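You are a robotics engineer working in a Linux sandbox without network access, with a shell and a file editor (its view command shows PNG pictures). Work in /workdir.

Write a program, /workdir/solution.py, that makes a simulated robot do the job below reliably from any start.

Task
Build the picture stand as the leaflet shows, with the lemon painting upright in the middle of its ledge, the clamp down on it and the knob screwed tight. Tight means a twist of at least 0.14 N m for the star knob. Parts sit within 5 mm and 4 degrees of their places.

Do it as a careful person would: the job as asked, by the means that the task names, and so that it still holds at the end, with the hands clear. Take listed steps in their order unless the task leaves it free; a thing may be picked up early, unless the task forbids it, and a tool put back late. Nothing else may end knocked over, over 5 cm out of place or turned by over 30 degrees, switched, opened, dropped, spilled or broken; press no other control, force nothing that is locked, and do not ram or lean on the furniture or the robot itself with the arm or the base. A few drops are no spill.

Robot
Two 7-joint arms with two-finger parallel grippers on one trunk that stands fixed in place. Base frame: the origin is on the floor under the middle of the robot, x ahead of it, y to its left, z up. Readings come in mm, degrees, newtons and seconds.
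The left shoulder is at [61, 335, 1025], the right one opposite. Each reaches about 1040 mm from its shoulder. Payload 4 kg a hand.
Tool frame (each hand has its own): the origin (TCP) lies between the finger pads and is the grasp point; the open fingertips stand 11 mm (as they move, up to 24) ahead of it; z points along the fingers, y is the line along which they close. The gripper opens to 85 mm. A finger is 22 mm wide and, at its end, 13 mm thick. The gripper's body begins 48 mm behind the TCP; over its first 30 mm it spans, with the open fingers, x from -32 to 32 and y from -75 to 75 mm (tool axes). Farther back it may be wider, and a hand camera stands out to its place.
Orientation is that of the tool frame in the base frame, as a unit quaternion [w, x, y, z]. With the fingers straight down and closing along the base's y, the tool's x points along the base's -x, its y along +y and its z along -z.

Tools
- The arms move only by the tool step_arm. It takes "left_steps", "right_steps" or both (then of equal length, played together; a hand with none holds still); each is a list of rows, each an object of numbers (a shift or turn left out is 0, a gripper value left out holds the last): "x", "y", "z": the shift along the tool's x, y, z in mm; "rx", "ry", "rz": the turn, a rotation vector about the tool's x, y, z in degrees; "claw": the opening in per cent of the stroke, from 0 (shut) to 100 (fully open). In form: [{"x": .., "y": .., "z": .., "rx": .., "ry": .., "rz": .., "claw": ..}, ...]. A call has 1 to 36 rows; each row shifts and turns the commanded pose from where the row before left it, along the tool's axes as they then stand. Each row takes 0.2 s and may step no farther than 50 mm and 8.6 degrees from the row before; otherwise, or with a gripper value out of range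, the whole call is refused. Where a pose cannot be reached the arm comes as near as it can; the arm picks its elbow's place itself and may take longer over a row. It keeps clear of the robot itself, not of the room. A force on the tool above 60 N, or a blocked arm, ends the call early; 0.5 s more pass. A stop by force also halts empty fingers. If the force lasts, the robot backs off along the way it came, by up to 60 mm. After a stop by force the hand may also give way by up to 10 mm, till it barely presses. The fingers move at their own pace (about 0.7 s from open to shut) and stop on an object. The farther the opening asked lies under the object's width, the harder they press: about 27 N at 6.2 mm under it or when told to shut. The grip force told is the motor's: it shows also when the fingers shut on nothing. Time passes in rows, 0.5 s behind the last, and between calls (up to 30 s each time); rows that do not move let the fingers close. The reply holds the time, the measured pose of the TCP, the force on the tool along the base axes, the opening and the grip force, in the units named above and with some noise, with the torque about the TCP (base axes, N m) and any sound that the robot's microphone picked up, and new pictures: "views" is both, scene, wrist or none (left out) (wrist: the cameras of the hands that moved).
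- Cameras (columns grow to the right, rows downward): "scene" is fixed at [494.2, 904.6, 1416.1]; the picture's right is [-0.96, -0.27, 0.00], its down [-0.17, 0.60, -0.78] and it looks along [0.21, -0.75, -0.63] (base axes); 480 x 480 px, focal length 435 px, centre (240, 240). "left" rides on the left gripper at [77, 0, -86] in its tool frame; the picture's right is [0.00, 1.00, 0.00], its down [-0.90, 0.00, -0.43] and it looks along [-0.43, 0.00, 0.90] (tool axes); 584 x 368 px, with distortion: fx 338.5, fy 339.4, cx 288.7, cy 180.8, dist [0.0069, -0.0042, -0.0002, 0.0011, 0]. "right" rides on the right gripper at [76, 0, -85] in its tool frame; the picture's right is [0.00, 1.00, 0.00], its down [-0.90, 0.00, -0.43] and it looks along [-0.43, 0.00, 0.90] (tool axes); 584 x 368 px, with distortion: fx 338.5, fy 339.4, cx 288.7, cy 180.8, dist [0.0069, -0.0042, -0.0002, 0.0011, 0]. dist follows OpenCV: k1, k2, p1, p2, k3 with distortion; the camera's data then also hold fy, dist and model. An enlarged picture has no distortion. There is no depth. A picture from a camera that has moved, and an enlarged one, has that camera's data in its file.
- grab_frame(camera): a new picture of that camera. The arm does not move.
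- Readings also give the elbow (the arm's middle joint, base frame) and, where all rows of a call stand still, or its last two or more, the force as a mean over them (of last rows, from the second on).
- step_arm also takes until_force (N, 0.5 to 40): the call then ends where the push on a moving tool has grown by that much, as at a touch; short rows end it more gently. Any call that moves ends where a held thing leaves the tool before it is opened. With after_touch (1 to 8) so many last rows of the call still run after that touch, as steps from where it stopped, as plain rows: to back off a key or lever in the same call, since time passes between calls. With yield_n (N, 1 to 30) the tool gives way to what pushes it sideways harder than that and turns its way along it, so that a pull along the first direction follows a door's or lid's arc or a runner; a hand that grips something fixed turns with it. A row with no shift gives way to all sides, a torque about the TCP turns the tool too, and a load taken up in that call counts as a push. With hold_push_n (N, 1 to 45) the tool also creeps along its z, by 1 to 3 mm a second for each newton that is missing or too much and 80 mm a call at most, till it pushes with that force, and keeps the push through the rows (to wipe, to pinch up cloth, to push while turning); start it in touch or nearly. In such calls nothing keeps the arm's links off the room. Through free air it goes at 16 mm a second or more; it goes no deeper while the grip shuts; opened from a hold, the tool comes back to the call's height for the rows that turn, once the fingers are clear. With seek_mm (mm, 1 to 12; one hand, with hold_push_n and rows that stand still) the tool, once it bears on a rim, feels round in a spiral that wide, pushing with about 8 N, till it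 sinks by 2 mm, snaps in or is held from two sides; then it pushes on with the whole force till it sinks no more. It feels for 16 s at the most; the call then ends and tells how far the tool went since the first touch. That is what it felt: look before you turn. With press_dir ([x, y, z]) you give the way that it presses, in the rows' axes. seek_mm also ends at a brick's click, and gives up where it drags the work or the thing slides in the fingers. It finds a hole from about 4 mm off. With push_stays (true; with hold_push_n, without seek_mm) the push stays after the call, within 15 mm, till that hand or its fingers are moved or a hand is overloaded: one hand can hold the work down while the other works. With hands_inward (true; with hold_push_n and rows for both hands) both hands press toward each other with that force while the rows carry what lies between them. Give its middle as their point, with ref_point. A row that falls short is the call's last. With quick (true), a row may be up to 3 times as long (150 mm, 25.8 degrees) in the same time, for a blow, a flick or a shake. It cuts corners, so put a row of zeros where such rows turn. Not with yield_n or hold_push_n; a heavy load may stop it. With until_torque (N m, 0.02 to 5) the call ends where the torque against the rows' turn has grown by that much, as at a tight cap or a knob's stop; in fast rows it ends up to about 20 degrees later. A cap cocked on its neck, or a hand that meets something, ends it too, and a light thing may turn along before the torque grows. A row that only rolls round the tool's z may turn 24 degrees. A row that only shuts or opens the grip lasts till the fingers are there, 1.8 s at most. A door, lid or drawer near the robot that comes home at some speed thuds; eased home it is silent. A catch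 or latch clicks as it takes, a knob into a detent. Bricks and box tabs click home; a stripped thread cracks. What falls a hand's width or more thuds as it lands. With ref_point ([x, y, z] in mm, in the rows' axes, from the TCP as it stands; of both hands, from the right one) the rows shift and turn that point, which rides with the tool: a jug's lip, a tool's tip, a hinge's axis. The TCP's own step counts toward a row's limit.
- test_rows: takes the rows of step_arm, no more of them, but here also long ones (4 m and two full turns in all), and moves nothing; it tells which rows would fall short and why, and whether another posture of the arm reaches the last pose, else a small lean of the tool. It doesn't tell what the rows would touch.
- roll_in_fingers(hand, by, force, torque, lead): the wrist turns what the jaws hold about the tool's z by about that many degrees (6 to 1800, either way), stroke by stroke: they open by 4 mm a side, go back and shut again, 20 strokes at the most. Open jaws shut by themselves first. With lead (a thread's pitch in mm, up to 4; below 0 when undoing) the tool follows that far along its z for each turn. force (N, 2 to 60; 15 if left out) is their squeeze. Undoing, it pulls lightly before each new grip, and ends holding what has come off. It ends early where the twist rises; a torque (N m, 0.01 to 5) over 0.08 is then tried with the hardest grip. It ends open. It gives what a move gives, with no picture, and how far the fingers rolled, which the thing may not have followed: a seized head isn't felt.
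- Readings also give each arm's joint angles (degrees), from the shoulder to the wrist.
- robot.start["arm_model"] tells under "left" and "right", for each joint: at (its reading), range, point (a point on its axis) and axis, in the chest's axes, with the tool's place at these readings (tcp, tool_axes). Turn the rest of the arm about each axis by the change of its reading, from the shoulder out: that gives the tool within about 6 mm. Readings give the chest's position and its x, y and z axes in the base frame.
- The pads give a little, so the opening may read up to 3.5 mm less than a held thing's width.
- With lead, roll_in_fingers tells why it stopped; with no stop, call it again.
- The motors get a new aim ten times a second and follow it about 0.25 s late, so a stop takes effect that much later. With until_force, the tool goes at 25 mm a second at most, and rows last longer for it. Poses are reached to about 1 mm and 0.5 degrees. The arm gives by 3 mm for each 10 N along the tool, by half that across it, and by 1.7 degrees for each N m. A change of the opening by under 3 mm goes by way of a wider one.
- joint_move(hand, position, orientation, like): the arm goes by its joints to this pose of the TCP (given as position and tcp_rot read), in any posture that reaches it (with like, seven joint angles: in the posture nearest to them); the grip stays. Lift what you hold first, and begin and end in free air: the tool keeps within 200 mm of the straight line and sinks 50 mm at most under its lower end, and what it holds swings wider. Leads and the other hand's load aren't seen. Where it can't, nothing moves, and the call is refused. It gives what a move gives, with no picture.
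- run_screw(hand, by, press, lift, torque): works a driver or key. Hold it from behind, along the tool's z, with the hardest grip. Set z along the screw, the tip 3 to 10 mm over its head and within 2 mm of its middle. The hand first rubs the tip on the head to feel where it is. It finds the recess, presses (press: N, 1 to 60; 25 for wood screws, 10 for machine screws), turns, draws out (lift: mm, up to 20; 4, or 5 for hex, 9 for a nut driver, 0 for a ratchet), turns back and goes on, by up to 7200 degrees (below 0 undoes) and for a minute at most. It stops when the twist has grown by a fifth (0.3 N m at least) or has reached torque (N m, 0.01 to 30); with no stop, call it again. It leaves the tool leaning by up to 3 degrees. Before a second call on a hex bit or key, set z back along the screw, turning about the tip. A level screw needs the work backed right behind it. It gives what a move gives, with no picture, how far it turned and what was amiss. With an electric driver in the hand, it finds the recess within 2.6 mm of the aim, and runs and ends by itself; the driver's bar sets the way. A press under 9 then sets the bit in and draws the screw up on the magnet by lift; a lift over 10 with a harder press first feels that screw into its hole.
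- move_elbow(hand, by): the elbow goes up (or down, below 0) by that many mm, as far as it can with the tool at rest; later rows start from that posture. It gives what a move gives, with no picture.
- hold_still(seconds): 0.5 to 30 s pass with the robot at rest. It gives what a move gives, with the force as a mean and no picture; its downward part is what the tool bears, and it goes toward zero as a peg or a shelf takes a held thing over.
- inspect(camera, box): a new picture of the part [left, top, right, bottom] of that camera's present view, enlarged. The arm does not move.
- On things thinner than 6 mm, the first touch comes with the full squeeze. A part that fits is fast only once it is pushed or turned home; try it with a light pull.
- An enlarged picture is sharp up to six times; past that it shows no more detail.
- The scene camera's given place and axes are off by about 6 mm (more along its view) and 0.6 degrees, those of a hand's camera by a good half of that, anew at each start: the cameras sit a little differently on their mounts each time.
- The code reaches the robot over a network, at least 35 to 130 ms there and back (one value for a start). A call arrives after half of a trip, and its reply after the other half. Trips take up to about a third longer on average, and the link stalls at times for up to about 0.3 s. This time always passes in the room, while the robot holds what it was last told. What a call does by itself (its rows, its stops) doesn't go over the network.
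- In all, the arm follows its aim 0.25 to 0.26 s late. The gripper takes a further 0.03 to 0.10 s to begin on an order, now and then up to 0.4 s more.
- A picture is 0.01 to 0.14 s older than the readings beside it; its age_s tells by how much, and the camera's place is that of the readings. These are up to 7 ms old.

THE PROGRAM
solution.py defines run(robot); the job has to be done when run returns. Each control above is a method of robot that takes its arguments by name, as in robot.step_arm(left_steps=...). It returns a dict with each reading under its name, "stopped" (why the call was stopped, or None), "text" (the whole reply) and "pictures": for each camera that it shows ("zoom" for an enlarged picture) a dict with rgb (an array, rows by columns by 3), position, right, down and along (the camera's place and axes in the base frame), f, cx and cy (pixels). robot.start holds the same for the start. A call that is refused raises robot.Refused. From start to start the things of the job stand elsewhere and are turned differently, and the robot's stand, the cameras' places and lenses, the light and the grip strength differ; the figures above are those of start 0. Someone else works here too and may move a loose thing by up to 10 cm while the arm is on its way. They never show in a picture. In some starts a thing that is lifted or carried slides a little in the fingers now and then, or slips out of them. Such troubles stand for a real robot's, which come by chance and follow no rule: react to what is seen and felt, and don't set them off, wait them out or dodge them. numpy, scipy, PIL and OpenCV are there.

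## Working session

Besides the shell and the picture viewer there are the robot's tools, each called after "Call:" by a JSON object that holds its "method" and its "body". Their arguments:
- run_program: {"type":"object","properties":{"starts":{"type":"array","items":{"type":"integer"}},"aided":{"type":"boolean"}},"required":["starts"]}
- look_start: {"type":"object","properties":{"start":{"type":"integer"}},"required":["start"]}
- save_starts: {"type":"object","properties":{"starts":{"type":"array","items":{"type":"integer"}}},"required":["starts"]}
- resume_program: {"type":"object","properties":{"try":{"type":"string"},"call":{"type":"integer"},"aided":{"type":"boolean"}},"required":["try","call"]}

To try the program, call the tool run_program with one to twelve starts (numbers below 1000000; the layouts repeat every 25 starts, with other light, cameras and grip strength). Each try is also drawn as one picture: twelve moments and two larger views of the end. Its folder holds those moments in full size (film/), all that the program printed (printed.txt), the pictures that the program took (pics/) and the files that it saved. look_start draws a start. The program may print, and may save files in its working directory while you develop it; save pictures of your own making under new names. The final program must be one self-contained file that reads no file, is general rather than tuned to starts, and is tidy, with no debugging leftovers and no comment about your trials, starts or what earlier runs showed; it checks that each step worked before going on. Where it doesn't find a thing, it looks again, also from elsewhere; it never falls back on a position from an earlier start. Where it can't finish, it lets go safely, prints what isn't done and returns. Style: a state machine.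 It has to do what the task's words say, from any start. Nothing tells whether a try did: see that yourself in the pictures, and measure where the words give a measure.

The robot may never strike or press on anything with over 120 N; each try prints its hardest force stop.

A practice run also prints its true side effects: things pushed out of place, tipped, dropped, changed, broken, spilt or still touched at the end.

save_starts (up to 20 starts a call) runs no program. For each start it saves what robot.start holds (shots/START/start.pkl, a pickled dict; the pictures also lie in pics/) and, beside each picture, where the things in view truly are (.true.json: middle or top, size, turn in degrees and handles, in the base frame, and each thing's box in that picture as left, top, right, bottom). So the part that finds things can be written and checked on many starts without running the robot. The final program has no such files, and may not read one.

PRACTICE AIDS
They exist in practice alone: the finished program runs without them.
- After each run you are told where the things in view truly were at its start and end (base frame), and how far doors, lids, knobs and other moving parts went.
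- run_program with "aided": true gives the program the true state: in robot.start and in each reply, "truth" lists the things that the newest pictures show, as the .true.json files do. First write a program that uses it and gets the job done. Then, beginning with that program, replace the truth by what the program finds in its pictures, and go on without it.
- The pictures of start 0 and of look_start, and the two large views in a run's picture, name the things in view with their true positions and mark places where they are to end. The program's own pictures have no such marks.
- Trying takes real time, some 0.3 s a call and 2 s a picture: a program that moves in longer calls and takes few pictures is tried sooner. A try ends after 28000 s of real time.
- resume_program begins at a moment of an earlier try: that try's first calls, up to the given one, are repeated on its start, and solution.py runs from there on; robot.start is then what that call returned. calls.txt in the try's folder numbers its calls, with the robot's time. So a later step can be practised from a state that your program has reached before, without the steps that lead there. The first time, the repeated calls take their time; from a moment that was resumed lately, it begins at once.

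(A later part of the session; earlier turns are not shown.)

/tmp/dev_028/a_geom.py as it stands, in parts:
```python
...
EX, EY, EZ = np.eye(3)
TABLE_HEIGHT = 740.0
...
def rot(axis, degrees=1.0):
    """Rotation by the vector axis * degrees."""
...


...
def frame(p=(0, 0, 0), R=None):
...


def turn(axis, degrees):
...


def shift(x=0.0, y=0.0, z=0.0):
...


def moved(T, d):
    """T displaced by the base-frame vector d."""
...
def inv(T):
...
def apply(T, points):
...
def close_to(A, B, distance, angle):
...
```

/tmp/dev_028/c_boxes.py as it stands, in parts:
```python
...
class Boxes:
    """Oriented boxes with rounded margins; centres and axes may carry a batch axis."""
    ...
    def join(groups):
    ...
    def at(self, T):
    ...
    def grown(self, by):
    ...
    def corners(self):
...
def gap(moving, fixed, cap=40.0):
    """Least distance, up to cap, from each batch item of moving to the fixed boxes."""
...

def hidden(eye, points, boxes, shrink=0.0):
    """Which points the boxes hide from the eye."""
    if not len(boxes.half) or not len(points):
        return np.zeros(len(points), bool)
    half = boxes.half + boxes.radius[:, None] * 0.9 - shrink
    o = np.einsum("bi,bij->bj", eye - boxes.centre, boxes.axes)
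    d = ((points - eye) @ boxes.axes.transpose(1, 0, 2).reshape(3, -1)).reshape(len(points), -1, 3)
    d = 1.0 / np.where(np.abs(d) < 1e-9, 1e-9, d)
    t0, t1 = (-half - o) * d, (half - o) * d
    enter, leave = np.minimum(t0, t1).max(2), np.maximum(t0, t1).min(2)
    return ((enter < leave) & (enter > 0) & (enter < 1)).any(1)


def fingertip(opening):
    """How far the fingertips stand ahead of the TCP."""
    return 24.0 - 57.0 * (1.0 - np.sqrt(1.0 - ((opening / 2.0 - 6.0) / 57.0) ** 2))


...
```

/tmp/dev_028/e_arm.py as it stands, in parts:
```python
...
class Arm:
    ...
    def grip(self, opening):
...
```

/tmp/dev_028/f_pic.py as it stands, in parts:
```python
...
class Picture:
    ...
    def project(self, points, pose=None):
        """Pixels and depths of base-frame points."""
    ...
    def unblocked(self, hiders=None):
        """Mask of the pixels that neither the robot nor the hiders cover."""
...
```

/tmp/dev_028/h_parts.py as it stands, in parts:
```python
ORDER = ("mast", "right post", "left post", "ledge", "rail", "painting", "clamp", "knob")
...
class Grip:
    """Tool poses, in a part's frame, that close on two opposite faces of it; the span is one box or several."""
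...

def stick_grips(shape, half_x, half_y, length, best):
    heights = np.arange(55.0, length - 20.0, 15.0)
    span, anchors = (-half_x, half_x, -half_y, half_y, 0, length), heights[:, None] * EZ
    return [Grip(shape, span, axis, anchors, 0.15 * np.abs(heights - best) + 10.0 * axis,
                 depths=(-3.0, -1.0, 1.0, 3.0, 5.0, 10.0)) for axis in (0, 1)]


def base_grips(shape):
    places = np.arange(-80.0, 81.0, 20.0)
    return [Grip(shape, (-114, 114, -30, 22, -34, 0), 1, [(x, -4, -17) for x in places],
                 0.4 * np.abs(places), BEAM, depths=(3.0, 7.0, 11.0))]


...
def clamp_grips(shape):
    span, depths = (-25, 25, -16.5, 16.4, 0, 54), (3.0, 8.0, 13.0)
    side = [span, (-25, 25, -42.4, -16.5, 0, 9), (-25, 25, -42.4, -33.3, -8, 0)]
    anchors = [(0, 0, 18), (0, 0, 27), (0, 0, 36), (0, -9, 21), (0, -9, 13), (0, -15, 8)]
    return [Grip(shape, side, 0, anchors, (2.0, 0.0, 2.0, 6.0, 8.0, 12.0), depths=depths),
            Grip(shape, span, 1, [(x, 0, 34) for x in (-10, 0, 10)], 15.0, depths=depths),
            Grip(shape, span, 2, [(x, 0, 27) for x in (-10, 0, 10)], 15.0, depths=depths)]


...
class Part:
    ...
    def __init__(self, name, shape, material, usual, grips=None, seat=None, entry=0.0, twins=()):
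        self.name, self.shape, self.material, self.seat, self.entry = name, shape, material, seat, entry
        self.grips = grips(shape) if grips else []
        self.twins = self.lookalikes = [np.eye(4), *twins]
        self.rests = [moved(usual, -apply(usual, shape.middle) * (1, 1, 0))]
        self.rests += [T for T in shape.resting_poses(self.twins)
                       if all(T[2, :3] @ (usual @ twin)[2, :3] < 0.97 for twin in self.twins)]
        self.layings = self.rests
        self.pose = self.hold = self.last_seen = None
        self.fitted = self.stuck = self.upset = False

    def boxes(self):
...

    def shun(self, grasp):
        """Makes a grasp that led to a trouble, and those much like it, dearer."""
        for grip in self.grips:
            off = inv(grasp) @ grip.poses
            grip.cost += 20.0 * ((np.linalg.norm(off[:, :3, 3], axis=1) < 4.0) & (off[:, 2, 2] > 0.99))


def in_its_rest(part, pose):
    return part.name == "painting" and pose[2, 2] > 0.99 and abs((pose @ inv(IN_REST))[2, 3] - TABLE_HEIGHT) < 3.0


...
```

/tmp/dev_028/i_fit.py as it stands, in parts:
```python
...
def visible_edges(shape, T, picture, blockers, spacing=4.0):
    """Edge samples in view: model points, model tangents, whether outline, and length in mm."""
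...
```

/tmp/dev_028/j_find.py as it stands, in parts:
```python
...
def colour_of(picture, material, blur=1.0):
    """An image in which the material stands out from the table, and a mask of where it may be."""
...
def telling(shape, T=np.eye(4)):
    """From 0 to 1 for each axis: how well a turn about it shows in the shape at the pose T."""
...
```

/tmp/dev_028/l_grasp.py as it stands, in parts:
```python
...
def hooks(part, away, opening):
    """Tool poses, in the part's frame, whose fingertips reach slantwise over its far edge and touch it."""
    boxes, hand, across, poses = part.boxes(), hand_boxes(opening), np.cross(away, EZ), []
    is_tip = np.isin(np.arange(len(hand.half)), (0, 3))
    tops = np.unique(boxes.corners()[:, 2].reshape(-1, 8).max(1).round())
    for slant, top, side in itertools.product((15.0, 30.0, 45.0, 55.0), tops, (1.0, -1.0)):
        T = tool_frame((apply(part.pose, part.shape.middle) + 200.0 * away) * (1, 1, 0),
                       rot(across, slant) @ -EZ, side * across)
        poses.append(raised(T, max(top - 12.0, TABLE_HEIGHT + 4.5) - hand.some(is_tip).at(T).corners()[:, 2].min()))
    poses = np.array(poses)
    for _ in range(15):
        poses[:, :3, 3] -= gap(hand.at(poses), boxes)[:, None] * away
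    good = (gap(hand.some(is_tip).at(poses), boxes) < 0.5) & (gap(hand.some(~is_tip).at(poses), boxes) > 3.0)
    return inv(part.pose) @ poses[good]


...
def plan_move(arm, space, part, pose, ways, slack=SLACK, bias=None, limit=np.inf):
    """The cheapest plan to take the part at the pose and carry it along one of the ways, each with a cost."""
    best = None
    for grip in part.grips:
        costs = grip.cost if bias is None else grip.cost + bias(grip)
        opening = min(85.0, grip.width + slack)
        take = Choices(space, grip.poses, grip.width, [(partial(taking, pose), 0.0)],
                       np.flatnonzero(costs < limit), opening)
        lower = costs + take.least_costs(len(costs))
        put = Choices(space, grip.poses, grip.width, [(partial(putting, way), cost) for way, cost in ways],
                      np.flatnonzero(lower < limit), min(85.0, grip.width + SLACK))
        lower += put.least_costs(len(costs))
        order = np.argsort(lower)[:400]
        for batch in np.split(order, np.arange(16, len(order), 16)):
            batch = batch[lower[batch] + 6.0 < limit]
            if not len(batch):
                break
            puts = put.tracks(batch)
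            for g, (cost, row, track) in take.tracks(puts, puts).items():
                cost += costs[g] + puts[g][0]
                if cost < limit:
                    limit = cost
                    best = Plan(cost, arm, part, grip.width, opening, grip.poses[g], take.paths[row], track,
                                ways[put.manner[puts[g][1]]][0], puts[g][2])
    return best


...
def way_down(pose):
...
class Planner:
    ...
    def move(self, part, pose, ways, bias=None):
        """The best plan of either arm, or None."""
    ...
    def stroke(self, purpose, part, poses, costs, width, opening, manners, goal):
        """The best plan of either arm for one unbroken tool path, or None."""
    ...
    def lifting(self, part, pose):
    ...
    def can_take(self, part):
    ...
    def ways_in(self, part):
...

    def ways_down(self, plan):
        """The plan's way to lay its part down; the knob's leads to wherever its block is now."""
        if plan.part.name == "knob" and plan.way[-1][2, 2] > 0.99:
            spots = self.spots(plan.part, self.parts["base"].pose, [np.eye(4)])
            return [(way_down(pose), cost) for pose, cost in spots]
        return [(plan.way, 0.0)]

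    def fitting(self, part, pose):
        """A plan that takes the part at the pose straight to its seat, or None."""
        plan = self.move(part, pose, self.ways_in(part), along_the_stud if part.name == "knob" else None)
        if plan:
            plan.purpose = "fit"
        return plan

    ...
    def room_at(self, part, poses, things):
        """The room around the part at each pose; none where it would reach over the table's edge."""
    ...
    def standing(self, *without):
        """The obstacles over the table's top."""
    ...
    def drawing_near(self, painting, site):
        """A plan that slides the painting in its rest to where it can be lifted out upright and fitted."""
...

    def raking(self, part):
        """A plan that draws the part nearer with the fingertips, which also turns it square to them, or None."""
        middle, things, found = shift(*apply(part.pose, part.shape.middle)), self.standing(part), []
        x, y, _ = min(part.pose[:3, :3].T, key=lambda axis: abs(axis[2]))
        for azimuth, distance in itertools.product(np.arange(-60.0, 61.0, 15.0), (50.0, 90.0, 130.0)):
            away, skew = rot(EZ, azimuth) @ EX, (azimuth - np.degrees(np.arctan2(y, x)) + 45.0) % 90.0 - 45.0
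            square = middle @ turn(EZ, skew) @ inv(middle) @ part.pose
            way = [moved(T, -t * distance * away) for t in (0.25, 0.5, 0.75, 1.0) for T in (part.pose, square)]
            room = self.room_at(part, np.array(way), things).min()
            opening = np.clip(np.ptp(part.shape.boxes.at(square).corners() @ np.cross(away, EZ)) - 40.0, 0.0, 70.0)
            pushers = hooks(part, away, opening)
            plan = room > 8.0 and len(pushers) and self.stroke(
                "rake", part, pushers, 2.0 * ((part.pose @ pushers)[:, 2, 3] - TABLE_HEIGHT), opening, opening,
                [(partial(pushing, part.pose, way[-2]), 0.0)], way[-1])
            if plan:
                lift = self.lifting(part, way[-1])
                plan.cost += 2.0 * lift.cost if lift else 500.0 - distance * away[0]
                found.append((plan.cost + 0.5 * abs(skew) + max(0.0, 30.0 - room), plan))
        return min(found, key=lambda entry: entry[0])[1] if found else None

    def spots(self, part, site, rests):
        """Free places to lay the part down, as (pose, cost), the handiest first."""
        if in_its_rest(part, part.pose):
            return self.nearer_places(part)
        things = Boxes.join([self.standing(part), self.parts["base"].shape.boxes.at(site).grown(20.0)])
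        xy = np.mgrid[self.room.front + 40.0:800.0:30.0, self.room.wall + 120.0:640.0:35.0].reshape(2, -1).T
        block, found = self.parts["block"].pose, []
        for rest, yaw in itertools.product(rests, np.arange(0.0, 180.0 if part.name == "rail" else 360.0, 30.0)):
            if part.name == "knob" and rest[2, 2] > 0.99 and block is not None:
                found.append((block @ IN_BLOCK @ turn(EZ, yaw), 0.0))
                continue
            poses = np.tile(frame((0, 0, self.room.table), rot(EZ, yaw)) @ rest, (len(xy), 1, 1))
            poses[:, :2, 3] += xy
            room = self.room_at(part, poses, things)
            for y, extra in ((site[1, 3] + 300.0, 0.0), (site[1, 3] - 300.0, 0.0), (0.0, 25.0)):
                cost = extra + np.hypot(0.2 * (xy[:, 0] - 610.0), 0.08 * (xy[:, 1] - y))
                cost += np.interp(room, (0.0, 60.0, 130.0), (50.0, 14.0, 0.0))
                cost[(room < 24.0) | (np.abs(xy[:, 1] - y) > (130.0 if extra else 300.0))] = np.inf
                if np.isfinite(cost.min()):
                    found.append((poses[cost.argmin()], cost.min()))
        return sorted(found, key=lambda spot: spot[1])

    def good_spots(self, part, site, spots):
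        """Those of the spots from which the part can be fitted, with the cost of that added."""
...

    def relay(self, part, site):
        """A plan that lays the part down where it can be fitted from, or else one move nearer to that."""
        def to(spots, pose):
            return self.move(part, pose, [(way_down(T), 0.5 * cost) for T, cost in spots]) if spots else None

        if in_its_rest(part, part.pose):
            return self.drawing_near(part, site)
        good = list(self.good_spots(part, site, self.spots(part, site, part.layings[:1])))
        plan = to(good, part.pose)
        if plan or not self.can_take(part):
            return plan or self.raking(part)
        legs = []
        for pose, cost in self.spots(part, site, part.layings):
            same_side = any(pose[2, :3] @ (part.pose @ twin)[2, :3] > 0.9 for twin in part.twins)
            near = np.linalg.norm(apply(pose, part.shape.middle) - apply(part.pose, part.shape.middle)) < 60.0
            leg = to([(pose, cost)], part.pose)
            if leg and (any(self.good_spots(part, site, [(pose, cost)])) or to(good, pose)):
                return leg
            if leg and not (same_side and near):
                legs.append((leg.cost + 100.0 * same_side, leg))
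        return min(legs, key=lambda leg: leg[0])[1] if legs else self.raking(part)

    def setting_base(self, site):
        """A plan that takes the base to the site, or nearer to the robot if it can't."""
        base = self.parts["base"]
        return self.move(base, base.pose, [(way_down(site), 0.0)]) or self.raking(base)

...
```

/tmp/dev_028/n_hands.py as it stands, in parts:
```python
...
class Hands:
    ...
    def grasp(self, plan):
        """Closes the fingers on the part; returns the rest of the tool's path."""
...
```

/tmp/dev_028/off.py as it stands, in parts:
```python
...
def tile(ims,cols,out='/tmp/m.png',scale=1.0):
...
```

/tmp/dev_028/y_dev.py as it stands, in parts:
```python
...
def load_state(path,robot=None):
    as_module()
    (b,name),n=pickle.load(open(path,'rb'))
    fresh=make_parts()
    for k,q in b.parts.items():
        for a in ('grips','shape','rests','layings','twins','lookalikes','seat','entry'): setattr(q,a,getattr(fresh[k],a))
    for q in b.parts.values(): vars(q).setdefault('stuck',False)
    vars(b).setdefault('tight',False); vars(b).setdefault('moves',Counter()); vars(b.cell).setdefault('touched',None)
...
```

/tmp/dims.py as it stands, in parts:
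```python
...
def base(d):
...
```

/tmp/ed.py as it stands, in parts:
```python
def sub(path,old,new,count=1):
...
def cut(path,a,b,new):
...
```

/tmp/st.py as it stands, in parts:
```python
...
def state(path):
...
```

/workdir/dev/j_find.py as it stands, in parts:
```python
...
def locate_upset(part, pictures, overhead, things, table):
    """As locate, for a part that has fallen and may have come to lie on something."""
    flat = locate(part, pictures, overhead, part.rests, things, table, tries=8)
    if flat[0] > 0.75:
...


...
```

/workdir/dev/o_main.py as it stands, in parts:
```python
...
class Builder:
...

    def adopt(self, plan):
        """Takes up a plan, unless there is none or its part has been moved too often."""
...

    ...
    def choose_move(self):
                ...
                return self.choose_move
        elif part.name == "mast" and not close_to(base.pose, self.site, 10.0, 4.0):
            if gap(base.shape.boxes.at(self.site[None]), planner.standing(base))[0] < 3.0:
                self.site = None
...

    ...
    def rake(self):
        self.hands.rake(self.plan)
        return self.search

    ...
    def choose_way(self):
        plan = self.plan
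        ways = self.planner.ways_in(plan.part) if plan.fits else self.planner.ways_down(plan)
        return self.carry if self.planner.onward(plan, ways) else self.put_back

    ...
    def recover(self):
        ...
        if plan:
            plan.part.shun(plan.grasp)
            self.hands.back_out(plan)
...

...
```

```bash
cd /workdir/dev && cat > /tmp/e2.py <<'E'
exec(open('/tmp/ed.py').read())
# ---- parts
cut('h_parts.py','def stick_grips','def base_grips','''def stick_grips(shape, half_x, half_y, length, best):
    heights = np.r_[10.0, 20.0, 35.0, np.arange(55.0, length - 20.0, 15.0), length - 18.0, length - 8.0]
    span, anchors = (-half_x, half_x, -half_y, half_y, 0, length), heights[:, None] * EZ
    costs = 0.15 * np.abs(heights - best) + 30.0 * ((heights < 50.0) | (heights > length - 20.0))
    return [Grip(shape, span, axis, anchors, costs + 10.0 * axis, depths=(-3.0, -1.0, 1.0, 3.0, 5.0, 10.0))
            for axis in (0, 1)]


''')
sub('h_parts.py','''            Grip(shape, span, 2, [(x, 0, 27) for x in (-10, 0, 10)], 15.0, depths=depths)]
''','''            Grip(shape, span, 2, [(x, 0, 27) for x in (-10, 0, 10)], 15.0, depths=depths),
            Grip(shape, (-25, 25, -42.4, -33.3, -8, 9), 2, [(x, -37.8, 0.5) for x in (-10, 0, 10)], 35.0,
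                 depths=depths)]
''')
cut('h_parts.py','    def shun(self','def in_its_rest','''    def aversion(self, grasps):
        """The added cost of grasps that are much like one that led to a trouble."""
        offs = [inv(grasp) @ grasps for grasp in self.shunned]
        return sum(20.0 * ((np.linalg.norm(off[:, :3, 3], axis=1) < 4.0) & (off[:, 2, 2] > 0.99)) for off in offs)

    def lies_alike(self, a, b):
        """Whether the same side of it is up in both poses."""
        return any(a[2, :3] @ (b @ twin)[2, :3] > 0.9 for twin in self.twins)


''')
sub('h_parts.py','''        self.layings = self.rests
''','''        self.shunned = []
''')
# ---- planner
s=open('l_grasp.py').read().replace('part.layings','part.rests'); open('l_grasp.py','w').write(s)
sub('l_grasp.py','costs = grip.cost if bias is None else grip.cost + bias(grip)','costs = grip.cost + part.aversion(grip.poses) + (bias(grip) if bias else 0.0)')
sub('l_grasp.py','''        best = None
        for arm in self.cell.arms:
            choices''','''        best, costs = None, costs + part.aversion(poses)
        for arm in self.cell.arms:
            choices''')
sub('l_grasp.py','product((15.0, 30.0, 45.0, 55.0), tops','product((-30.0, -10.0, 15.0, 30.0, 45.0, 55.0), tops')
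cut('l_grasp.py','    def ways_down','    def fitting(self','''    def ways_down(self, plan, site):
        """Ways to lay the held part down: as planned while there is room, else with the same side up elsewhere."""
        part, place = plan.part, plan.way[-1]
        in_block = part.name == "knob" and place[2, 2] > 0.99
        if not in_block and gap(part.shape.boxes.at(place[None]), self.standing())[0] > 5.0:
            return [(plan.way, 0.0)]
        rests = [rest @ twin for rest in part.rests for twin in part.twins if place[2, :3] @ (rest @ twin)[2, :3] > 0.9]
        return [(way_down(pose), cost) for pose, cost in self.spots(part, site, rests[:1])]

''')
cut('l_grasp.py','    def raking(self','    def spots(self','''    def raking(self, part):
        """A plan that slides the part with the fingertips, which also turns it square to them, or None."""
        middle, things, best = shift(*apply(part.pose, part.shape.middle)), self.standing(part), None
        x, y, _ = min(part.pose[:3, :3].T, key=lambda axis: abs(axis[2]))
        own = np.degrees(np.arctan2(y, x))
        for azimuth in np.r_[own + np.arange(0.0, 360.0, 90.0), np.arange(-60.0, 61.0, 20.0)]:
            away, skew = rot(EZ, azimuth) @ EX, (azimuth - own + 45.0) % 90.0 - 45.0
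            if best and best.cost < 100.0 + 3.0 * abs(skew):
                continue
            square = middle @ turn(EZ, skew) @ inv(middle) @ part.pose
            opening = np.clip(np.ptp(part.shape.boxes.at(square).corners() @ np.cross(away, EZ)) - 40.0, 0.0, 70.0)
            pushers = hooks(part, away, opening)
            for distance in (50.0, 90.0, 130.0) if len(pushers) else ():
                way = [moved(T, -t * distance * away) for t in (0.25, 0.5, 0.75, 1.0) for T in (part.pose, square)]
                room = self.room_at(part, np.array(way), things).min()
                plan = room > 8.0 and self.stroke(
                    "rake", part, pushers, 2.0 * ((part.pose @ pushers)[:, 2, 3] - TABLE_HEIGHT), opening, opening,
                    [(partial(pushing, part.pose, way[-2]), 3.0 * abs(skew) + max(0.0, 30.0 - room))], way[-1])
                if plan:
                    lift = self.lifting(part, way[-1])
                    plan.cost += 2.0 * lift.cost if lift else 500.0 - distance * away[0]
                    best = plan if best is None or plan.cost < best.cost else best
        return best

''')
cut('l_grasp.py','    def relay(self','    def setting_base','''    def laying(self, part, pose, spots):
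        """A plan that takes the part at the pose to one of the spots, or None."""
        return self.move(part, pose, [(way_down(T), 0.5 * cost) for T, cost in spots]) if spots else None

    def clearing(self, part, site):
        """A plan that takes away a loose part which keeps the fingers from this one, or None."""
        for other in (self.parts[name] for name in ORDER if name not in (part.name, "painting", "knob")):
            if not other.fitted and gap(other.shape.boxes.at(other.pose[None]), part.boxes(), 80.0)[0] < 80.0:
                pose, other.pose = other.pose, None
                helps, other.pose = self.can_take(part), pose
                if helps and self.can_take(other):
                    return self.relay(other, site)
        return None

    def relay(self, part, site):
        """A plan that lays the part down where it can be fitted from, or else one move nearer to that."""
        if in_its_rest(part, part.pose):
            return self.drawing_near(part, site)
        if not self.can_take(part):
            return self.clearing(part, site) or self.raking(part)
        good = list(self.good_spots(part, site, self.spots(part, site, part.rests[:1])))
        plan, legs = self.laying(part, part.pose, good), []
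        for pose, cost in [] if plan else self.spots(part, site, part.rests):
            same_side = part.lies_alike(pose, part.pose)
            near = np.linalg.norm(apply(pose, part.shape.middle) - apply(part.pose, part.shape.middle)) < 60.0
            leg = self.laying(part, part.pose, [(pose, cost)])
            if leg and (any(self.good_spots(part, site, [(pose, cost)])) or self.laying(part, pose, good)):
                return leg
            if leg and not (same_side and near):
                leg.cost += 100.0 * same_side
                legs.append(leg)
        return plan or min(legs, key=lambda leg: leg.cost, default=None) or self.raking(part)

''')
# ---- main
sub('o_main.py','''        elif part.name == "mast" and not close_to(base.pose, self.site, 10.0, 4.0):
''','''        elif self.base_is_astray():
''')
sub('o_main.py','''    def adopt(self, plan):''','''    def base_is_astray(self):
        """Whether the base, with nothing in it yet, stands away from its site."""
        return not self.parts["mast"].fitted and not close_to(self.parts["base"].pose, self.site, 10.0, 4.0)

    def adopt(self, plan):''')
sub('o_main.py','''        ways = self.planner.ways_in(plan.part) if plan.fits else self.planner.ways_down(plan)
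''','''        if plan.fits and self.base_is_astray():
            plan.purpose, plan.way = "lay", way_down(plan.take_path[2] @ inv(plan.grasp))
        ways = self.planner.ways_in(plan.part) if plan.fits else self.planner.ways_down(plan, self.site)
''')
sub('o_main.py','''        self.hands.rake(self.plan)
''','''        self.plan.part.shunned.append(self.plan.grasp)
        self.hands.rake(self.plan)
''')
sub('o_main.py','plan.part.shun(plan.grasp)','plan.part.shunned.append(plan.grasp)')
E
python3 /tmp/e2.py; grep -n "layings\|shun(" *.py /tmp/st.py | cut -c1-140
sed -i "s/'rests','layings','twins'/'rests','twins'/; s/vars(q).setdefault('stuck',False)/vars(q).setdefault('shunned',[])/" y_dev.py
sed -i "s/'rests','layings','twins','lookalikes','seat','entry'): setattr(q,a,getattr(fresh\[k\],a))/'rests','twins','lookalikes','seat','entry'): setattr(q,a,getattr(fresh[k],a)); vars(q).setdefault('shunned',[])/" /tmp/st.py
cat > /tmp/t32.py <<'E'
exec(open('/tmp/st.py').read())
def show(q): return None if q is None else (q.purpose,q.part.name,q.arm.name,round(q.cost),q.width,q.grasp[:3,3].round(),(q.part.pose@q.grasp)[:3,2].round(1),apply(q.way[-1],q.part.shape.middle).round())
for p,n in (('028_start16/s_choose_move_80','right post'),('028_start20/s_choose_move_149','right post')):
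    b=state('/workdir/runs/'+p+'.pkl'); q=b.parts[n]; t=time.time()
    print(p,show(b.planner.fitting(q,q.pose)),'relay',show(b.planner.relay(q,b.site)),round(time.time()-t)); t=time.time()
    print('  rake',show(b.planner.raking(q)),round(time.time()-t))
    o=b.parts['left post']; o.pose=q.pose@shift(x=35)
    if gap(o.shape.boxes.at(o.pose[None]),b.cell.things(o,q))[0]<10: o.pose=q.pose@shift(x=-35)
    t=time.time(); print('  level',show(b.planner.relay(q,b.site)),round(time.time()-t))
E
cd /workdir; OPENBLAS_NUM_THREADS=1 python3 /tmp/t32.py 2>&1 | cut -c1-260 | head -30; grep -n "rake" runs/028_start15/printed.txt runs/028_start23/printed.txt | cut -c1-150; ls runs/028_start15/*choose_move* runs/028_start23/*choose_move* | tr '\n' ' '
```

```text
y_dev.py:73:        for a in ('grips','shape','rests','layings','twins','lookalikes','seat','entry'): setattr(q,a,getattr(fresh[k],a))
/tmp/st.py:11:        for a in ('grips','shape','rests','layings','twins','lookalikes','seat','entry'): setattr(q,a,getattr(fresh[k],a))
028_start16/s_choose_move_80 None relay ('lay', 'right post', 'left', 89, np.float64(20.0), array([  0., -20.,  15.]), array([-0.3,  0. , -1. ]), array([612., 475., 748.])) 34
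  rake ('rake', 'right post', 'left', 120, np.float64(0.0), array([ -0., -22., -15.]), array([ 0.2, -0. , -1. ]), array([740., 258., 748.])) 1
  level ('rake', 'right post', 'left', 111, np.float64(0.0), array([ -0., -22., -15.]), array([ 0.2, -0. , -1. ]), array([740., 258., 748.])) 2
028_start20/s_choose_move_149 None relay ('lay', 'right post', 'left', 81, np.float64(20.0), array([  0., -19.,  35.]), array([-0., -0., -1.]), array([616., 610., 748.])) 17
  rake ('rake', 'right post', 'left', 187, np.float64(0.0), array([  0., -22.,  -8.]), array([-0.3, -0. , -1. ]), array([702., 379., 748.])) 1
  level ('rake', 'right post', 'left', 107, np.float64(0.0), array([  0., -22.,  -8.]), array([-0.3, -0. , -1. ]), array([702., 379., 748.])) 2
runs/028_start15/printed.txt:22:[33] t=73 cpu=93 rake clamp left cost 167 w 22 grasp [-14. -53.  32.] [-0.7  0.6  0.4] [853. 128.]
runs/028_start15/printed.txt:37:[55] t=149 cpu=156 rake clamp left cost 165 w 22 grasp [ -8. -53.  30.] [-0.6  0.6  0.5] [854. 128.]
runs/028_start15/printed.txt:52:[74] t=216 cpu=218 rake clamp left cost 165 w 22 grasp [ -6. -53.  29.] [-0.6  0.6  0.6] [854. 119.]
runs/028_start23/printed.txt:22:[32] t=71 cpu=97 rake clamp left cost 155 w 22 grasp [-17. -53.  32.] [-0.7  0.6  0.4] [800.   3.]
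runs/028_start23/printed.txt:39:[53] t=146 cpu=156 rake clamp left cost 155 w 22 grasp [ -9. -53.  30.] [-0.6  0.6  0.5] [801.  10.]
runs/028_start15/s_choose_move_125.pkl runs/028_start15/s_choose_move_177.pkl runs/028_start15/s_choose_move_226.pkl runs/028_start15/s_choose_move_280.pkl runs/028_start15/s_choose_move_311.pkl runs/028_start15/s_choose_move_33.pkl runs/028_start15/s_choose_move_358.pkl runs/028_start15/s_choose_move_383.pkl runs/028_start15/s_choose_move_436.pkl runs/028_start15/s_choose_move_459.pkl runs/028_start15/s_choose_move_502.pkl runs/028_start15/s_choose_move_532.pkl runs/028_start15/s_choose_move_55.pkl runs/028_start15/s_choose_move_559.pkl runs/028_start15/s_choose_move_599.pkl runs/028_start15/s_choose_move_666.pkl runs/028_start15/s_choose_move_74.pkl runs/028_start15/s_choose_move_94.pkl runs/028_start23/s_choose_move_107.pkl runs/028_start23/s_choose_move_137.pkl runs/028_start23/s_choose_move_185.pkl runs/028_start23/s_choose_move_233.pkl runs/028_start23/s_choose_move_281.pkl runs/028_start23/s_choose_move_315.pkl runs/028_start23/s_choose_move_32.pkl runs/028_start23/s_choose_move_360.pkl runs/028_start23/s_choose_move_417.pkl runs/028_start23/s_choose_move_439.pkl runs/028_start23/s_choose_move_479.pkl runs/028_start23/s_choose_move_522.pkl runs/028_start23/s_choose_move_53.pkl runs/028_start23/s_choose_move_589.pkl runs/028_start23/s_choose_move_600.pkl runs/028_start23/s_choose_move_76.pkl 
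```

```bash
cd /workdir; cat > /tmp/t33.py <<'E'
exec(open('/tmp/st.py').read())
def show(q): return None if q is None else (q.purpose,q.part.name,q.arm.name,round(q.cost),int(q.width),q.grasp[:3,3].round(),(q.part.pose@q.grasp)[:3,2].round(1),apply(q.way[-1],q.part.shape.middle).round())
for p,n in (('028_start15/s_choose_move_33','clamp'),('028_start23/s_choose_move_32','clamp')):
    b=state('/workdir/runs/'+p+'.pkl'); q=b.parts[n]; t=time.time(); print(q.pose.round(2), [len(g.poses) for g in q.grips])
    print(p,'lift',show(b.planner.lifting(q,q.pose)),'relay',show(b.planner.relay(q,b.site)),round(time.time()-t)); t=time.time()
    print('  rake',show(b.planner.raking(q)),round(time.time()-t))
E
OPENBLAS_NUM_THREADS=1 python3 /tmp/t33.py 2>&1 | cut -c1-330 | head -30;  OPENBLAS_NUM_THREADS=1 python3 /tmp/t30.py runs/028_start15/s_choose_move_33.pkl runs/028_start23/s_choose_move_32.pkl >/dev/null; python3 mont.py /tmp/m.png 1 0.7 /tmp/p0.png /tmp/p1.png
```

```text
[[ -0.97   0.    -0.22 905.04]
 [  0.22  -0.    -0.97  70.3 ]
 [ -0.    -1.     0.   756.4 ]
 [  0.     0.     0.     1.  ]] [630, 238, 250, 250]
028_start15/s_choose_move_33 lift ('lay', 'clamp', 'left', 49, 17, array([  9., -43.,   0.]), array([ 0.8, -0.2, -0.5]), array([900.,  48., 769.])) relay ('lay', 'clamp', 'left', 69, 17, array([ 10., -43.,   0.]), array([ 0.9, -0.2, -0.3]), array([ 604., -422.,  769.])) 19
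  rake ('rake', 'clamp', 'left', 251, 22, array([-18., -53.,  32.]), array([ 0.6, -0.5, -0.6]), array([831., 106., 769.])) 1
[[ -1.     0.    -0.03 832.83]
 [  0.03  -0.    -1.   -18.88]
 [ -0.    -1.     0.   756.4 ]
 [  0.     0.     0.     1.  ]] [630, 238, 250, 250]
028_start23/s_choose_move_32 lift ('lay', 'clamp', 'right', 43, 17, array([  9., -43.,   0.]), array([ 0.9, -0. , -0.5]), array([832., -42., 769.])) relay ('lay', 'clamp', 'right', 65, 17, array([  9., -43.,   0.]), array([ 0.9, -0. , -0.5]), array([ 646., -470.,  769.])) 13
  rake ('rake', 'clamp', 'right', 220, 22, array([-22., -53.,  30.]), array([ 0.8, -0.3, -0.6]), array([785., -25., 769.])) 2
```

View /tmp/m.png

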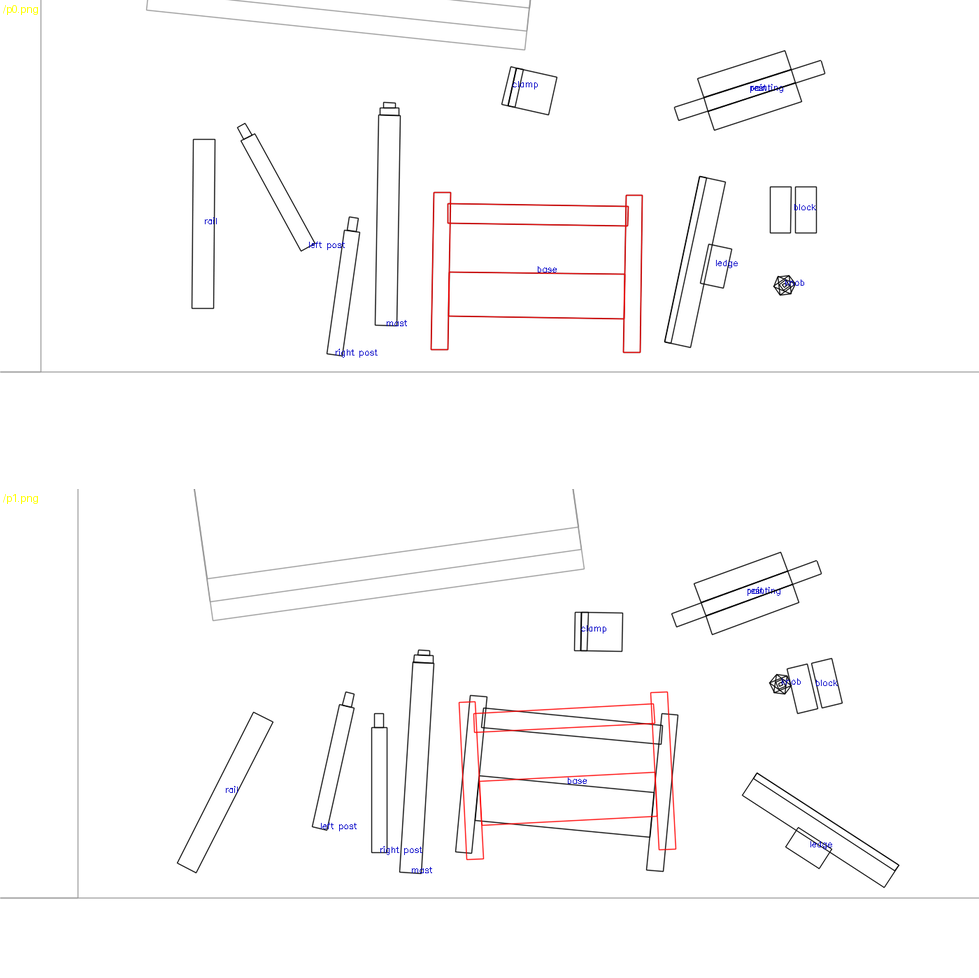

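```bash
cd /workdir; cat dev/f_pic.py | sed -n 1,75p; ls runs/028_start17/pics | sed -n '1,200p' | grep png | tr '\n' ' ' | cut -c1-900; python3 mont.py /tmp/m.png 2 1.0 runs/028_start17/pics/180_left.png runs/028_start17/pics/183_left.png runs/028_start17/pics/186_left.png; grep -n "" runs/028_start17/printed.txt | tail -32 | cut -c1-170
```

```text
# ---------------------------------------------------------------- pictures

class Picture:
    """A hand camera's picture, tied to the pose that the tool had."""

    def __init__(self, data, arm, position, blockers):
        self.arm, self.blockers = arm, blockers
        self.rgb = np.ascontiguousarray(data["rgb"])
        self.height, self.width = self.rgb.shape[:2]
        self.f = float(data["f"])
        self.centre = np.array([data["cx"], data["cy"]]) - 0.5
        if "dist" in data:
            given = np.array([[self.f, 0, self.centre[0]], [0, data["fy"], self.centre[1]], [0, 0, 1]])
            square = given.copy()
            square[1, 1] = self.f
            maps = cv2.initUndistortRectifyMap(given, np.array(data["dist"], float), None, square,
                                               (self.width, self.height), cv2.CV_32FC1)
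            self.rgb = cv2.remap(self.rgb, *maps, cv2.INTER_CUBIC, borderMode=cv2.BORDER_REPLICATE)
        axes = Rotation.from_matrix(np.stack([data[k] for k in ("right", "down", "along")], 1))
        self.tool = frame(position, axes.as_matrix() @ CAMERA_MOUNT[:3, :3].T)
        self.tone = cv2.GaussianBlur(np.sqrt(self.rgb.astype(np.float32) / 255.0), (0, 0), 0.6)

    @property
    def pose(self):
        return self.tool @ self.arm.mount

    def project(self, points, pose=None):
        """Pixels and depths of base-frame points."""
        c = apply(inv(self.pose if pose is None else pose), points)
        depth = np.maximum(c[..., 2], 1e-3)
        return self.centre + self.f * c[..., :2] / depth[..., None], depth

    def rays(self, pixels):
        xy = (pixels - self.centre) / self.f
        return np.concatenate([xy, np.ones(xy.shape[:-1] + (1,))], -1)

    def on_plane(self, pixels, z):
        T = self.pose
        d = self.rays(pixels) @ T[:3, :3].T
        return T[:3, 3] + d * (z - T[2, 3]) / d[..., 2:]

    def inside(self, pixels, border=0.0):
        return ((pixels >= border) & (pixels <= (self.width - 1 - border, self.height - 1 - border))).all(-1)

    def unblocked(self, hiders=None):
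        """Mask of the pixels that neither the robot nor the hiders cover."""
        mask = np.full((self.height, self.width), 255, np.uint8)
        b = self.blockers if hiders is None else Boxes.join([self.blockers, hiders])
        solids = Boxes(b.centre, b.axes, b.half + b.radius[:, None] + 2.0, b.radius)
        for corners in solids.corners().reshape(-1, 8, 3):
            pixels, depth = self.project(corners)
            if depth.min() > 15.0:
                cv2.fillConvexPoly(mask, cv2.convexHull(pixels.clip(-4000, 4000).astype(np.int32)), 0)
        mask[:3] = mask[-3:] = mask[:, :3] = mask[:, -3:] = 0
        return mask

    def from_above(self, image, grid, z, mode=cv2.INTER_LINEAR):
        """The image redrawn on a level plane; rows run along x and columns along y."""
        T = inv(self.pose)
        K = np.array([[self.f, 0, self.centre[0]], [0, self.f, self.centre[1]], [0, 0, 1]])
        plane = np.array([[0, grid.step, grid.x0], [grid.step, 0, grid.y0], [0, 0, z], [0, 0, 1]])
        H = K @ T[:3] @ plane
        out = cv2.warpPerspective(image, H, grid.shape[::-1], flags=mode | cv2.WARP_INVERSE_MAP)
        rows, columns = np.ogrid[:grid.shape[0], :grid.shape[1]]
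        out[H[2, 0] * columns + H[2, 1] * rows + H[2, 2] < 20.0] = 0
        return out


class Grid:
    def __init__(self, x0, x1, y0, y1, step):
        self.x0, self.y0, self.step = x0, y0, step
        self.shape = (int((x1 - x0) / step), int((y1 - y0) / step))

    def place(self, row, column):
        return np.stack([self.x0 + row * self.step, self.y0 + column * self.step], -1)
000_left.png 000_right.png 000_scene.png 005_right.png 009_right.png 013_right.png 016_right.png 020_right.png 025_left.png 029_left.png 033_left.png 037_left.png 040_left.png 044_right.png 051_right.png 055_right.png 059_right.png 062_right.png 065_right.png 067_right.png 081_left.png 083_right.png 092_left.png 094_right.png 099_left.png 101_left.png 103_left.png 111_right.png 119_left.png 120_right.png 121_zoom.png 123_left.png 124_right.png 125_zoom.png 130_right.png 131_zoom.png 138_left.png 139_right.png 140_zoom.png 146_left.png 147_right.png 154_left.png 156_left.png 158_left.png 165_right.png 172_left.png 175_right.png 180_left.png 183_left.png 186_left.png 193_right.png 196_right.png 199_right.png 202_right.png 206_right.png 210_left.png 214_left.png 217_left.png 221_left.png 224_left.png 229_right.png 233_right.png 237_right.png 241_right.png 245_right.png 250_left.png 253_left
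83:    right post [0.1, 0.17]
84:    right post [0.15, 0.28, 0.18, 0.32, 0.17, 0.15, 0.25, 0.15, 0.24, 0.17, 0.16, 0.19, 0.11, 0.15]
85:    [192] confirm base 8307 0.63 0.6 [-0.3 -0.1 -0.   0.  -0.   0. ]
86:    [192] confirm left post 1709 0.82 0.58 [-0.3  0.  -0.1 -0.   0.  -0. ]
87:    [192] confirm ledge 2977 0.87 0.85 [-0.8 -0.3 -0.  -0.   0.  -0.1]
88:    [192] confirm rail 2362 0.89 0.82 [ 0.1 -0.5 -0.  -0.  -0.   0.1]
89:    [192] confirm painting 1707 0.87 0.81 [-0.3 -0.3  0.   0.1 -0.  -0.1]
90:    [192] confirm clamp 2110 0.62 0.6 [-0.7  0.  -0.2 -0.  -0.1 -0. ]
91:    [192] confirm knob 769 0.55 0.51 [ 0.5 -1.2 -0.  -0.  -0.   1.8]
92:    [192] confirm block 1076 0.57 0.46 [ 0.6 -1.5  0.   0.  -0.  -0.8]
93:    right post [0.21, 0.18, 0.24, 0.23, 0.16]
94:    [227] confirm base 8697 0.65 0.61 [ 0.1  0.  -0.   0.  -0.  -0. ]
95:    [227] confirm left post 1591 0.82 0.6 [-0.  -0.   0.1 -0.   0.  -0. ]
96:    [227] confirm ledge 3233 0.9 0.89 [ 0.1 -0.1 -0.  -0.   0.   0. ]
97:    [227] confirm rail 2172 0.88 0.83 [-0.1  0.1 -0.  -0.  -0.   0. ]
98:    [227] confirm painting 2369 0.83 0.76 [ 0.   0.2 -0.   0.   0.   0. ]
99:    [227] confirm clamp 1983 0.65 0.62 [ 0.1  0.  -0.  -0.  -0.1  0. ]
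100:    [227] confirm knob 680 0.6 0.57 [ 0.   0.1 -0.  -0.  -0.   0.1]
101:    [227] confirm block 974 0.56 0.42 [-0.  -0.4  0.  -0.  -0.  -0. ]
102:    right post [0.26, 0.19, 0.22, 0.2, 0.16]
103:    [259] confirm base 9134 0.69 0.67 [-0.  0. -0.  0. -0. -0.]
104:    [259] confirm left post 1364 0.83 0.57 [ 0.1  0.  -0.2  0.  -0.1 -0. ]
105:    [259] confirm ledge 2438 0.87 0.87 [-0.3  0.1 -0.  -0.  -0.  -0. ]
106:    [259] confirm rail 2096 0.91 0.85 [ 0.  -0.4 -0.  -0.  -0.  -0. ]
107:    [259] confirm painting 2275 0.82 0.72 [ 0.   0.  -0.   0.1 -0.  -0. ]
108:    [259] confirm clamp 2212 0.62 0.57 [-0.1  0.  -0.  -0.   0.  -0. ]
109:    [259] confirm knob 593 0.63 0.6 [-0.1 -0.3 -0.   0.  -0.   0.2]
110:    [259] confirm block 1063 0.57 0.49 [ 0.   0.4  0.  -0.  -0.   0.2]
111:    right post [0.17, 0.12, 0.12, 0.28, 0.17]
112:Cannot find the right post
113:[259] t=618 cpu=127 give_up
114:Not done: fitting the right post, fitting the left post, fitting the ledge, fitting the rail, fitting the painting, fitting the clamp, fitting the knob, tightening th
```

View /tmp/m.png

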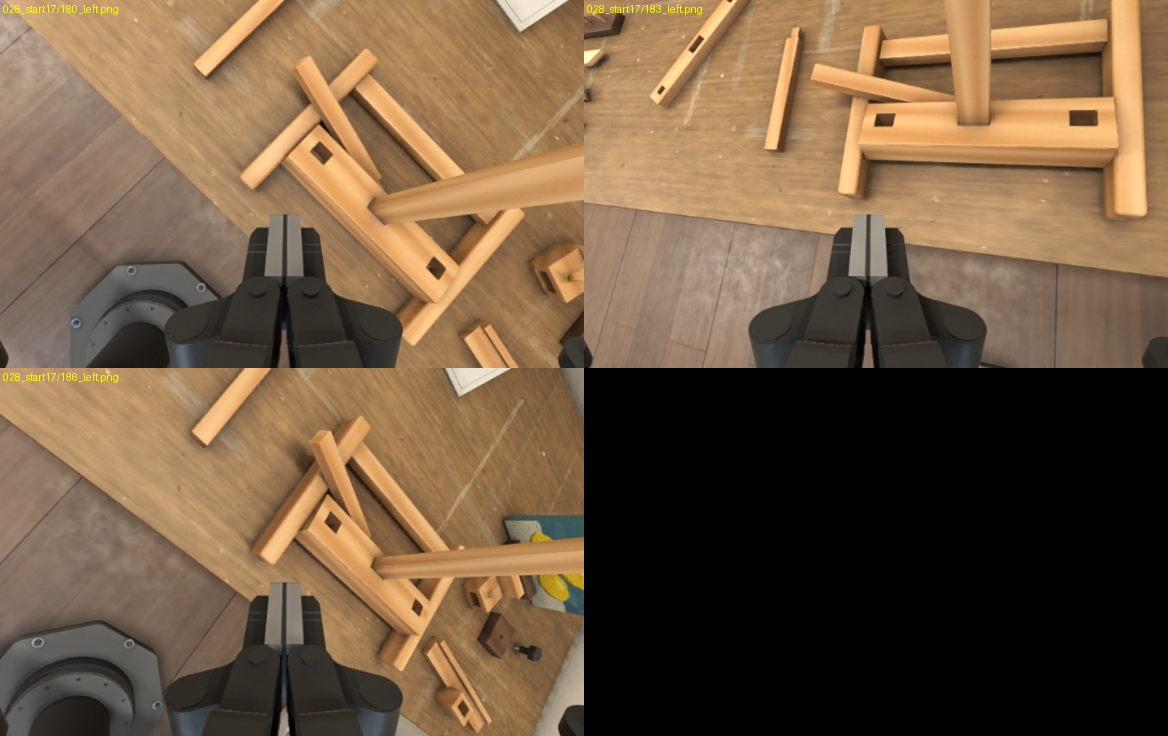

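```bash
cd /workdir/dev; cat a_geom.py | sed -n 1,95p | grep -n "^def\|^import\|^from\|^[A-Z]" ; cat > /tmp/tumble.py <<'E'
class Clues:
    """What a picture shows of a material's patches and of edges that the known parts don't account for."""

    def __init__(self, picture, material, known):
        self.picture, eye = picture, picture.pose[:3, 3]
        things = Boxes.join(part.boxes() for part in known)
        rows, columns = np.mgrid[:picture.height:3, :picture.width:3]
        rays = picture.rays(np.c_[columns.ravel(), rows.ravel()] + 1.0) @ picture.pose[:3, :3].T
        depth = np.concatenate([first_hit(eye, some, things) for some in np.array_split(rays, 10)])
        self.depth = np.kron(depth.reshape(rows.shape), np.ones((3, 3)))[:picture.height, :picture.width]
        self.depth[picture.unblocked() == 0] = 0.0
        bare = ndimage.minimum_filter(self.depth, 7) == np.inf
        self.patch = np.where(colour_of(picture, material)[1], 1.0 * bare, -0.6).astype(np.float32)
        gx, gy = (cv2.Sobel(picture.tone, cv2.CV_32F, *order, scale=0.25).mean(2) for order in ((1, 0), (0, 1)))
        thin = cv2.Canny(*((1000.0 * g).astype(np.int16) for g in (gx, gy)), 15, 30, L2gradient=True) > 0
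        bins = self.bin(np.dstack([-gy, gx]))
        explained = np.zeros((8,) + thin.shape, np.uint8)
        for part in known:
            points, tangents = visible_edges(part.shape, part.pose, picture, things.grown(-1.0), 2.0)[:2]
            a, b = (picture.project(apply(part.pose, p))[0] for p in (points, points + tangents))
            explained[self.bin(b - a), a[:, 1].astype(int), a[:, 0].astype(int)] = 1
        explained = ndimage.maximum_filter(explained, (3, 7, 7), mode="wrap") > 0
        fresh = ndimage.maximum_filter(thin & (bins == np.arange(8)[:, None, None]) & ~explained, (2, 1, 1), mode="wrap")
        self.distance = np.array([ndimage.distance_transform_edt(~edges) for edges in fresh], np.float32)

    @staticmethod
    def bin(along):
        return np.floor(np.arctan2(along[..., 1], along[..., 0]) * 8.0 / np.pi).astype(int) % 8

    def look_up(self, points):
        """Row, column and visibility of points given in the camera's frame."""
        picture, depth = self.picture, np.maximum(points[..., 2], 1.0)
        column, row = (np.clip(picture.centre[k] + 0.5 + picture.f * points[..., k] / depth, 0, size - 1).astype(int)
                       for k, size in enumerate((picture.width, picture.height)))
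        return row, column, depth < self.depth[row, column] + 5.0

    def patches(self, points):
        row, column, seen = self.look_up(apply(inv(self.picture.pose), points))
        return seen * self.patch[row, column]

    def scores(self, rows, poses, slack):
        """How well a shape's edge samples at each pose meet the clues, give or take the slack in pixels."""
        T = (inv(self.picture.pose) @ poses).astype(np.float32)
        core, along, n1, n2 = (rows[:, k:k + 3] @ T[:, :3, :3].transpose(0, 2, 1) for k in (0, 3, 6, 9))
        core += T[:, None, :3, 3]
        f1, f2 = (core * n1).sum(2) < 0.0, (core * n2).sum(2) < 0.0
        row, column, seen = self.look_up(core)
        along = along[..., :2] - core[..., :2] * along[..., 2:] / core[..., 2:]
        turned = along + np.tan(np.pi / 16) * along[..., ::-1] * (-1, 1)
        match = 1.0 / (1.0 + (self.distance[self.bin(turned), row, column] / slack) ** 2)
        edges = seen * (1.0 * (f1 ^ f2) + 0.3 * (f1 & f2)) * np.linalg.norm(along, axis=2) * (match - 0.3)
        row, column, seen = self.look_up(core - 3.5 * (n1 + n2))
        return 2.0 * edges.mean(1) + 0.4 * (seen * self.patch[row, column]).mean(1)


def tumbled_poses(part, clues, centre, things, rng):
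    """The poses, tilted any way, that best account for the clues, as (score, pose); found by annealing."""
    shape, count = part.shape, 12000
    rows = shape.rows[np.linspace(0, len(shape.rows) - 1, 64).astype(int)].astype(np.float32)
    corners = shape.boxes.corners()
    points = np.r_[centre[:2], TABLE_HEIGHT] + rng.uniform((-260, -260, 3), (260, 260, 110), (300000, 3))
    anchors = points[np.argsort(-sum(clue.patches(points) for clue in clues), kind="stable")[:1500]]
    poses = np.array(part.rests)[rng.integers(len(part.rests), size=count)]
    tilts = rng.normal(size=(count, 3)) * rng.choice((0.15, 0.4, 1.0), (count, 1))
    poses[:, :3, :3] = (Rotation.from_rotvec(rng.uniform(-np.pi, np.pi, (count, 1)) * EZ)
                        * Rotation.from_rotvec(tilts)).as_matrix() @ poses[:, :3, :3]
    poses[:, :3, 3] = rng.choice(anchors, count) - (poses[:, :3, :3] @ rng.choice(rows[:, :3], count)[..., None])[..., 0]

    def judged(poses, slack):
        poses[:, 2, 3] += np.maximum(TABLE_HEIGHT - (poses[:, 2, :3] @ corners.T).min(1) - poses[:, 2, 3], 0.0)
        scores = sum(clue.scores(rows, poses, slack) for clue in clues) / len(clues)
        if len(poses) < 1000:
            scores += 0.01 * np.clip(gap(shape.boxes.at(poses), things, 0.0) + 2.0, -20.0, 0.0)
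        return scores

    scores = judged(poses, 8.0)
    for count, rounds, slack in ((3000, 12, 8.0), (1000, 25, 6.0), (250, 40, 4.0), (60, 60, 2.5)):
        poses = poses[np.argsort(-scores)[:count]]
        scores = judged(poses, slack)
        for _ in range(rounds):
            size = slack * rng.choice((0.3, 0.8, 2.0), (count, 1)) * (rng.random((count, 6)) < 0.4)
            step, pivot = size * rng.normal(size=(count, 6)), rng.choice(rows[:, :3], count)
            change = np.tile(np.eye(4), (count, 1, 1))
            change[:, :3, :3] = Rotation.from_rotvec(step[:, 3:] / (15.0 + 110.0 * telling(shape) ** 0.5)).as_matrix()
            change[:, :3, 3] = pivot - (change[:, :3, :3] @ pivot[..., None])[..., 0] + 1.5 * step[:, :3]
            trial = poses @ change
            new = judged(trial, slack)
            poses[new > scores], scores = trial[new > scores], np.maximum(new, scores)
    kept = []
    for k in np.argsort(-scores):
        if not any(close_to(poses[k] @ twin, T, 6.0, 10.0) for _, T in kept for twin in part.twins):
            kept.append((scores[k], poses[k]))
    return kept[:10]
E
cat > /tmp/e3.py <<'E'
exec(open('/tmp/ed.py').read())
cut('c_boxes.py','def hidden(','def fingertip','''def first_hit(eye, rays, boxes, shrink=0.0):
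    """The multiple of each ray from the eye at which it first meets one of the boxes."""
    half = boxes.half + boxes.radius[:, None] * 0.9 - shrink
    o = np.einsum("bi,bij->bj", eye - boxes.centre, boxes.axes)
    d = (rays @ boxes.axes.transpose(1, 0, 2).reshape(3, -1)).reshape(len(rays), len(half), 3)
    d = 1.0 / np.where(np.abs(d) < 1e-9, 1e-9, d)
    t0, t1 = (-half - o) * d, (half - o) * d
    enter, leave = np.minimum(t0, t1).max(2), np.maximum(t0, t1).min(2)
    return np.where((enter < leave) & (enter > 0), enter, np.inf).min(1, initial=np.inf)


def hidden(eye, points, boxes, shrink=0.0):
    """Which points the boxes hide from the eye."""
    return first_hit(eye, points - eye, boxes, shrink) < 1.0


''')
E
python3 /tmp/e3.py
cat > /tmp/t34.py <<'E'
exec(open('/tmp/st.py').read()); exec(open('/tmp/tumble.py').read())
import json
def pic(b,run,name):
    d=json.load(open(f'/workdir/runs/{run}/pics/{name}.json')); d={k:(np.array(v) if isinstance(v,list) else v) for k,v in d.items()}
    return d
if __name__=='__main__':
    b=state('/workdir/runs/028_start17/s_search_142.pkl'); print({k:(v if np.size(v)<6 else '...') for k,v in pic(b,'028_start17','180_left').items()})
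E
cd /workdir; python3 /tmp/t34.py | cut -c1-900; python3 -c "
import numpy as np
a=np.zeros((0,3)); print((a@np.zeros((3,0))).reshape(0,0,3).max(2).shape)"
```

```text
1:import itertools
2:from collections import Counter
3:from contextlib import contextmanager
4:from dataclasses import dataclass
5:from functools import partial
7:import cv2
8:import numpy as np
9:from scipy import ndimage
10:from scipy.spatial import ConvexHull
11:from scipy.spatial.transform import Rotation
13:HANDS = ("left", "right")
14:EX, EY, EZ = np.eye(3)
15:TABLE_HEIGHT = 740.0
20:def unit(v):
25:def rot(axis, degrees=1.0):
30:def rotvec(R):
34:def frame(p=(0, 0, 0), R=None):
42:def turn(axis, degrees):
46:def shift(x=0.0, y=0.0, z=0.0):
50:def moved(T, d):
55:def inv(T):
59:def apply(T, points):
63:def tool_frame(p, along, closing):
69:def difference(A, B):
75:def close_to(A, B, distance, angle):
79:def between(A, B, t):
84:def heading(T):
88:def wrap(degrees):
{'position': array([ 519.8,  110.4, 1134.3]), 'right': array([ 0.69, -0.71,  0.13]), 'down': array([-0.71, -0.7 , -0.04]), 'along': array([ 0.12, -0.06, -0.99]), 'f': 338.5, 'cx': 288.7, 'cy': 180.8, 'fy': 339.4, 'dist': array([ 0.01, -0.  , -0.  ,  0.  ,  0.  ]), 'model': 'radial', 'age_s': 0.025}
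(0, 0)
```

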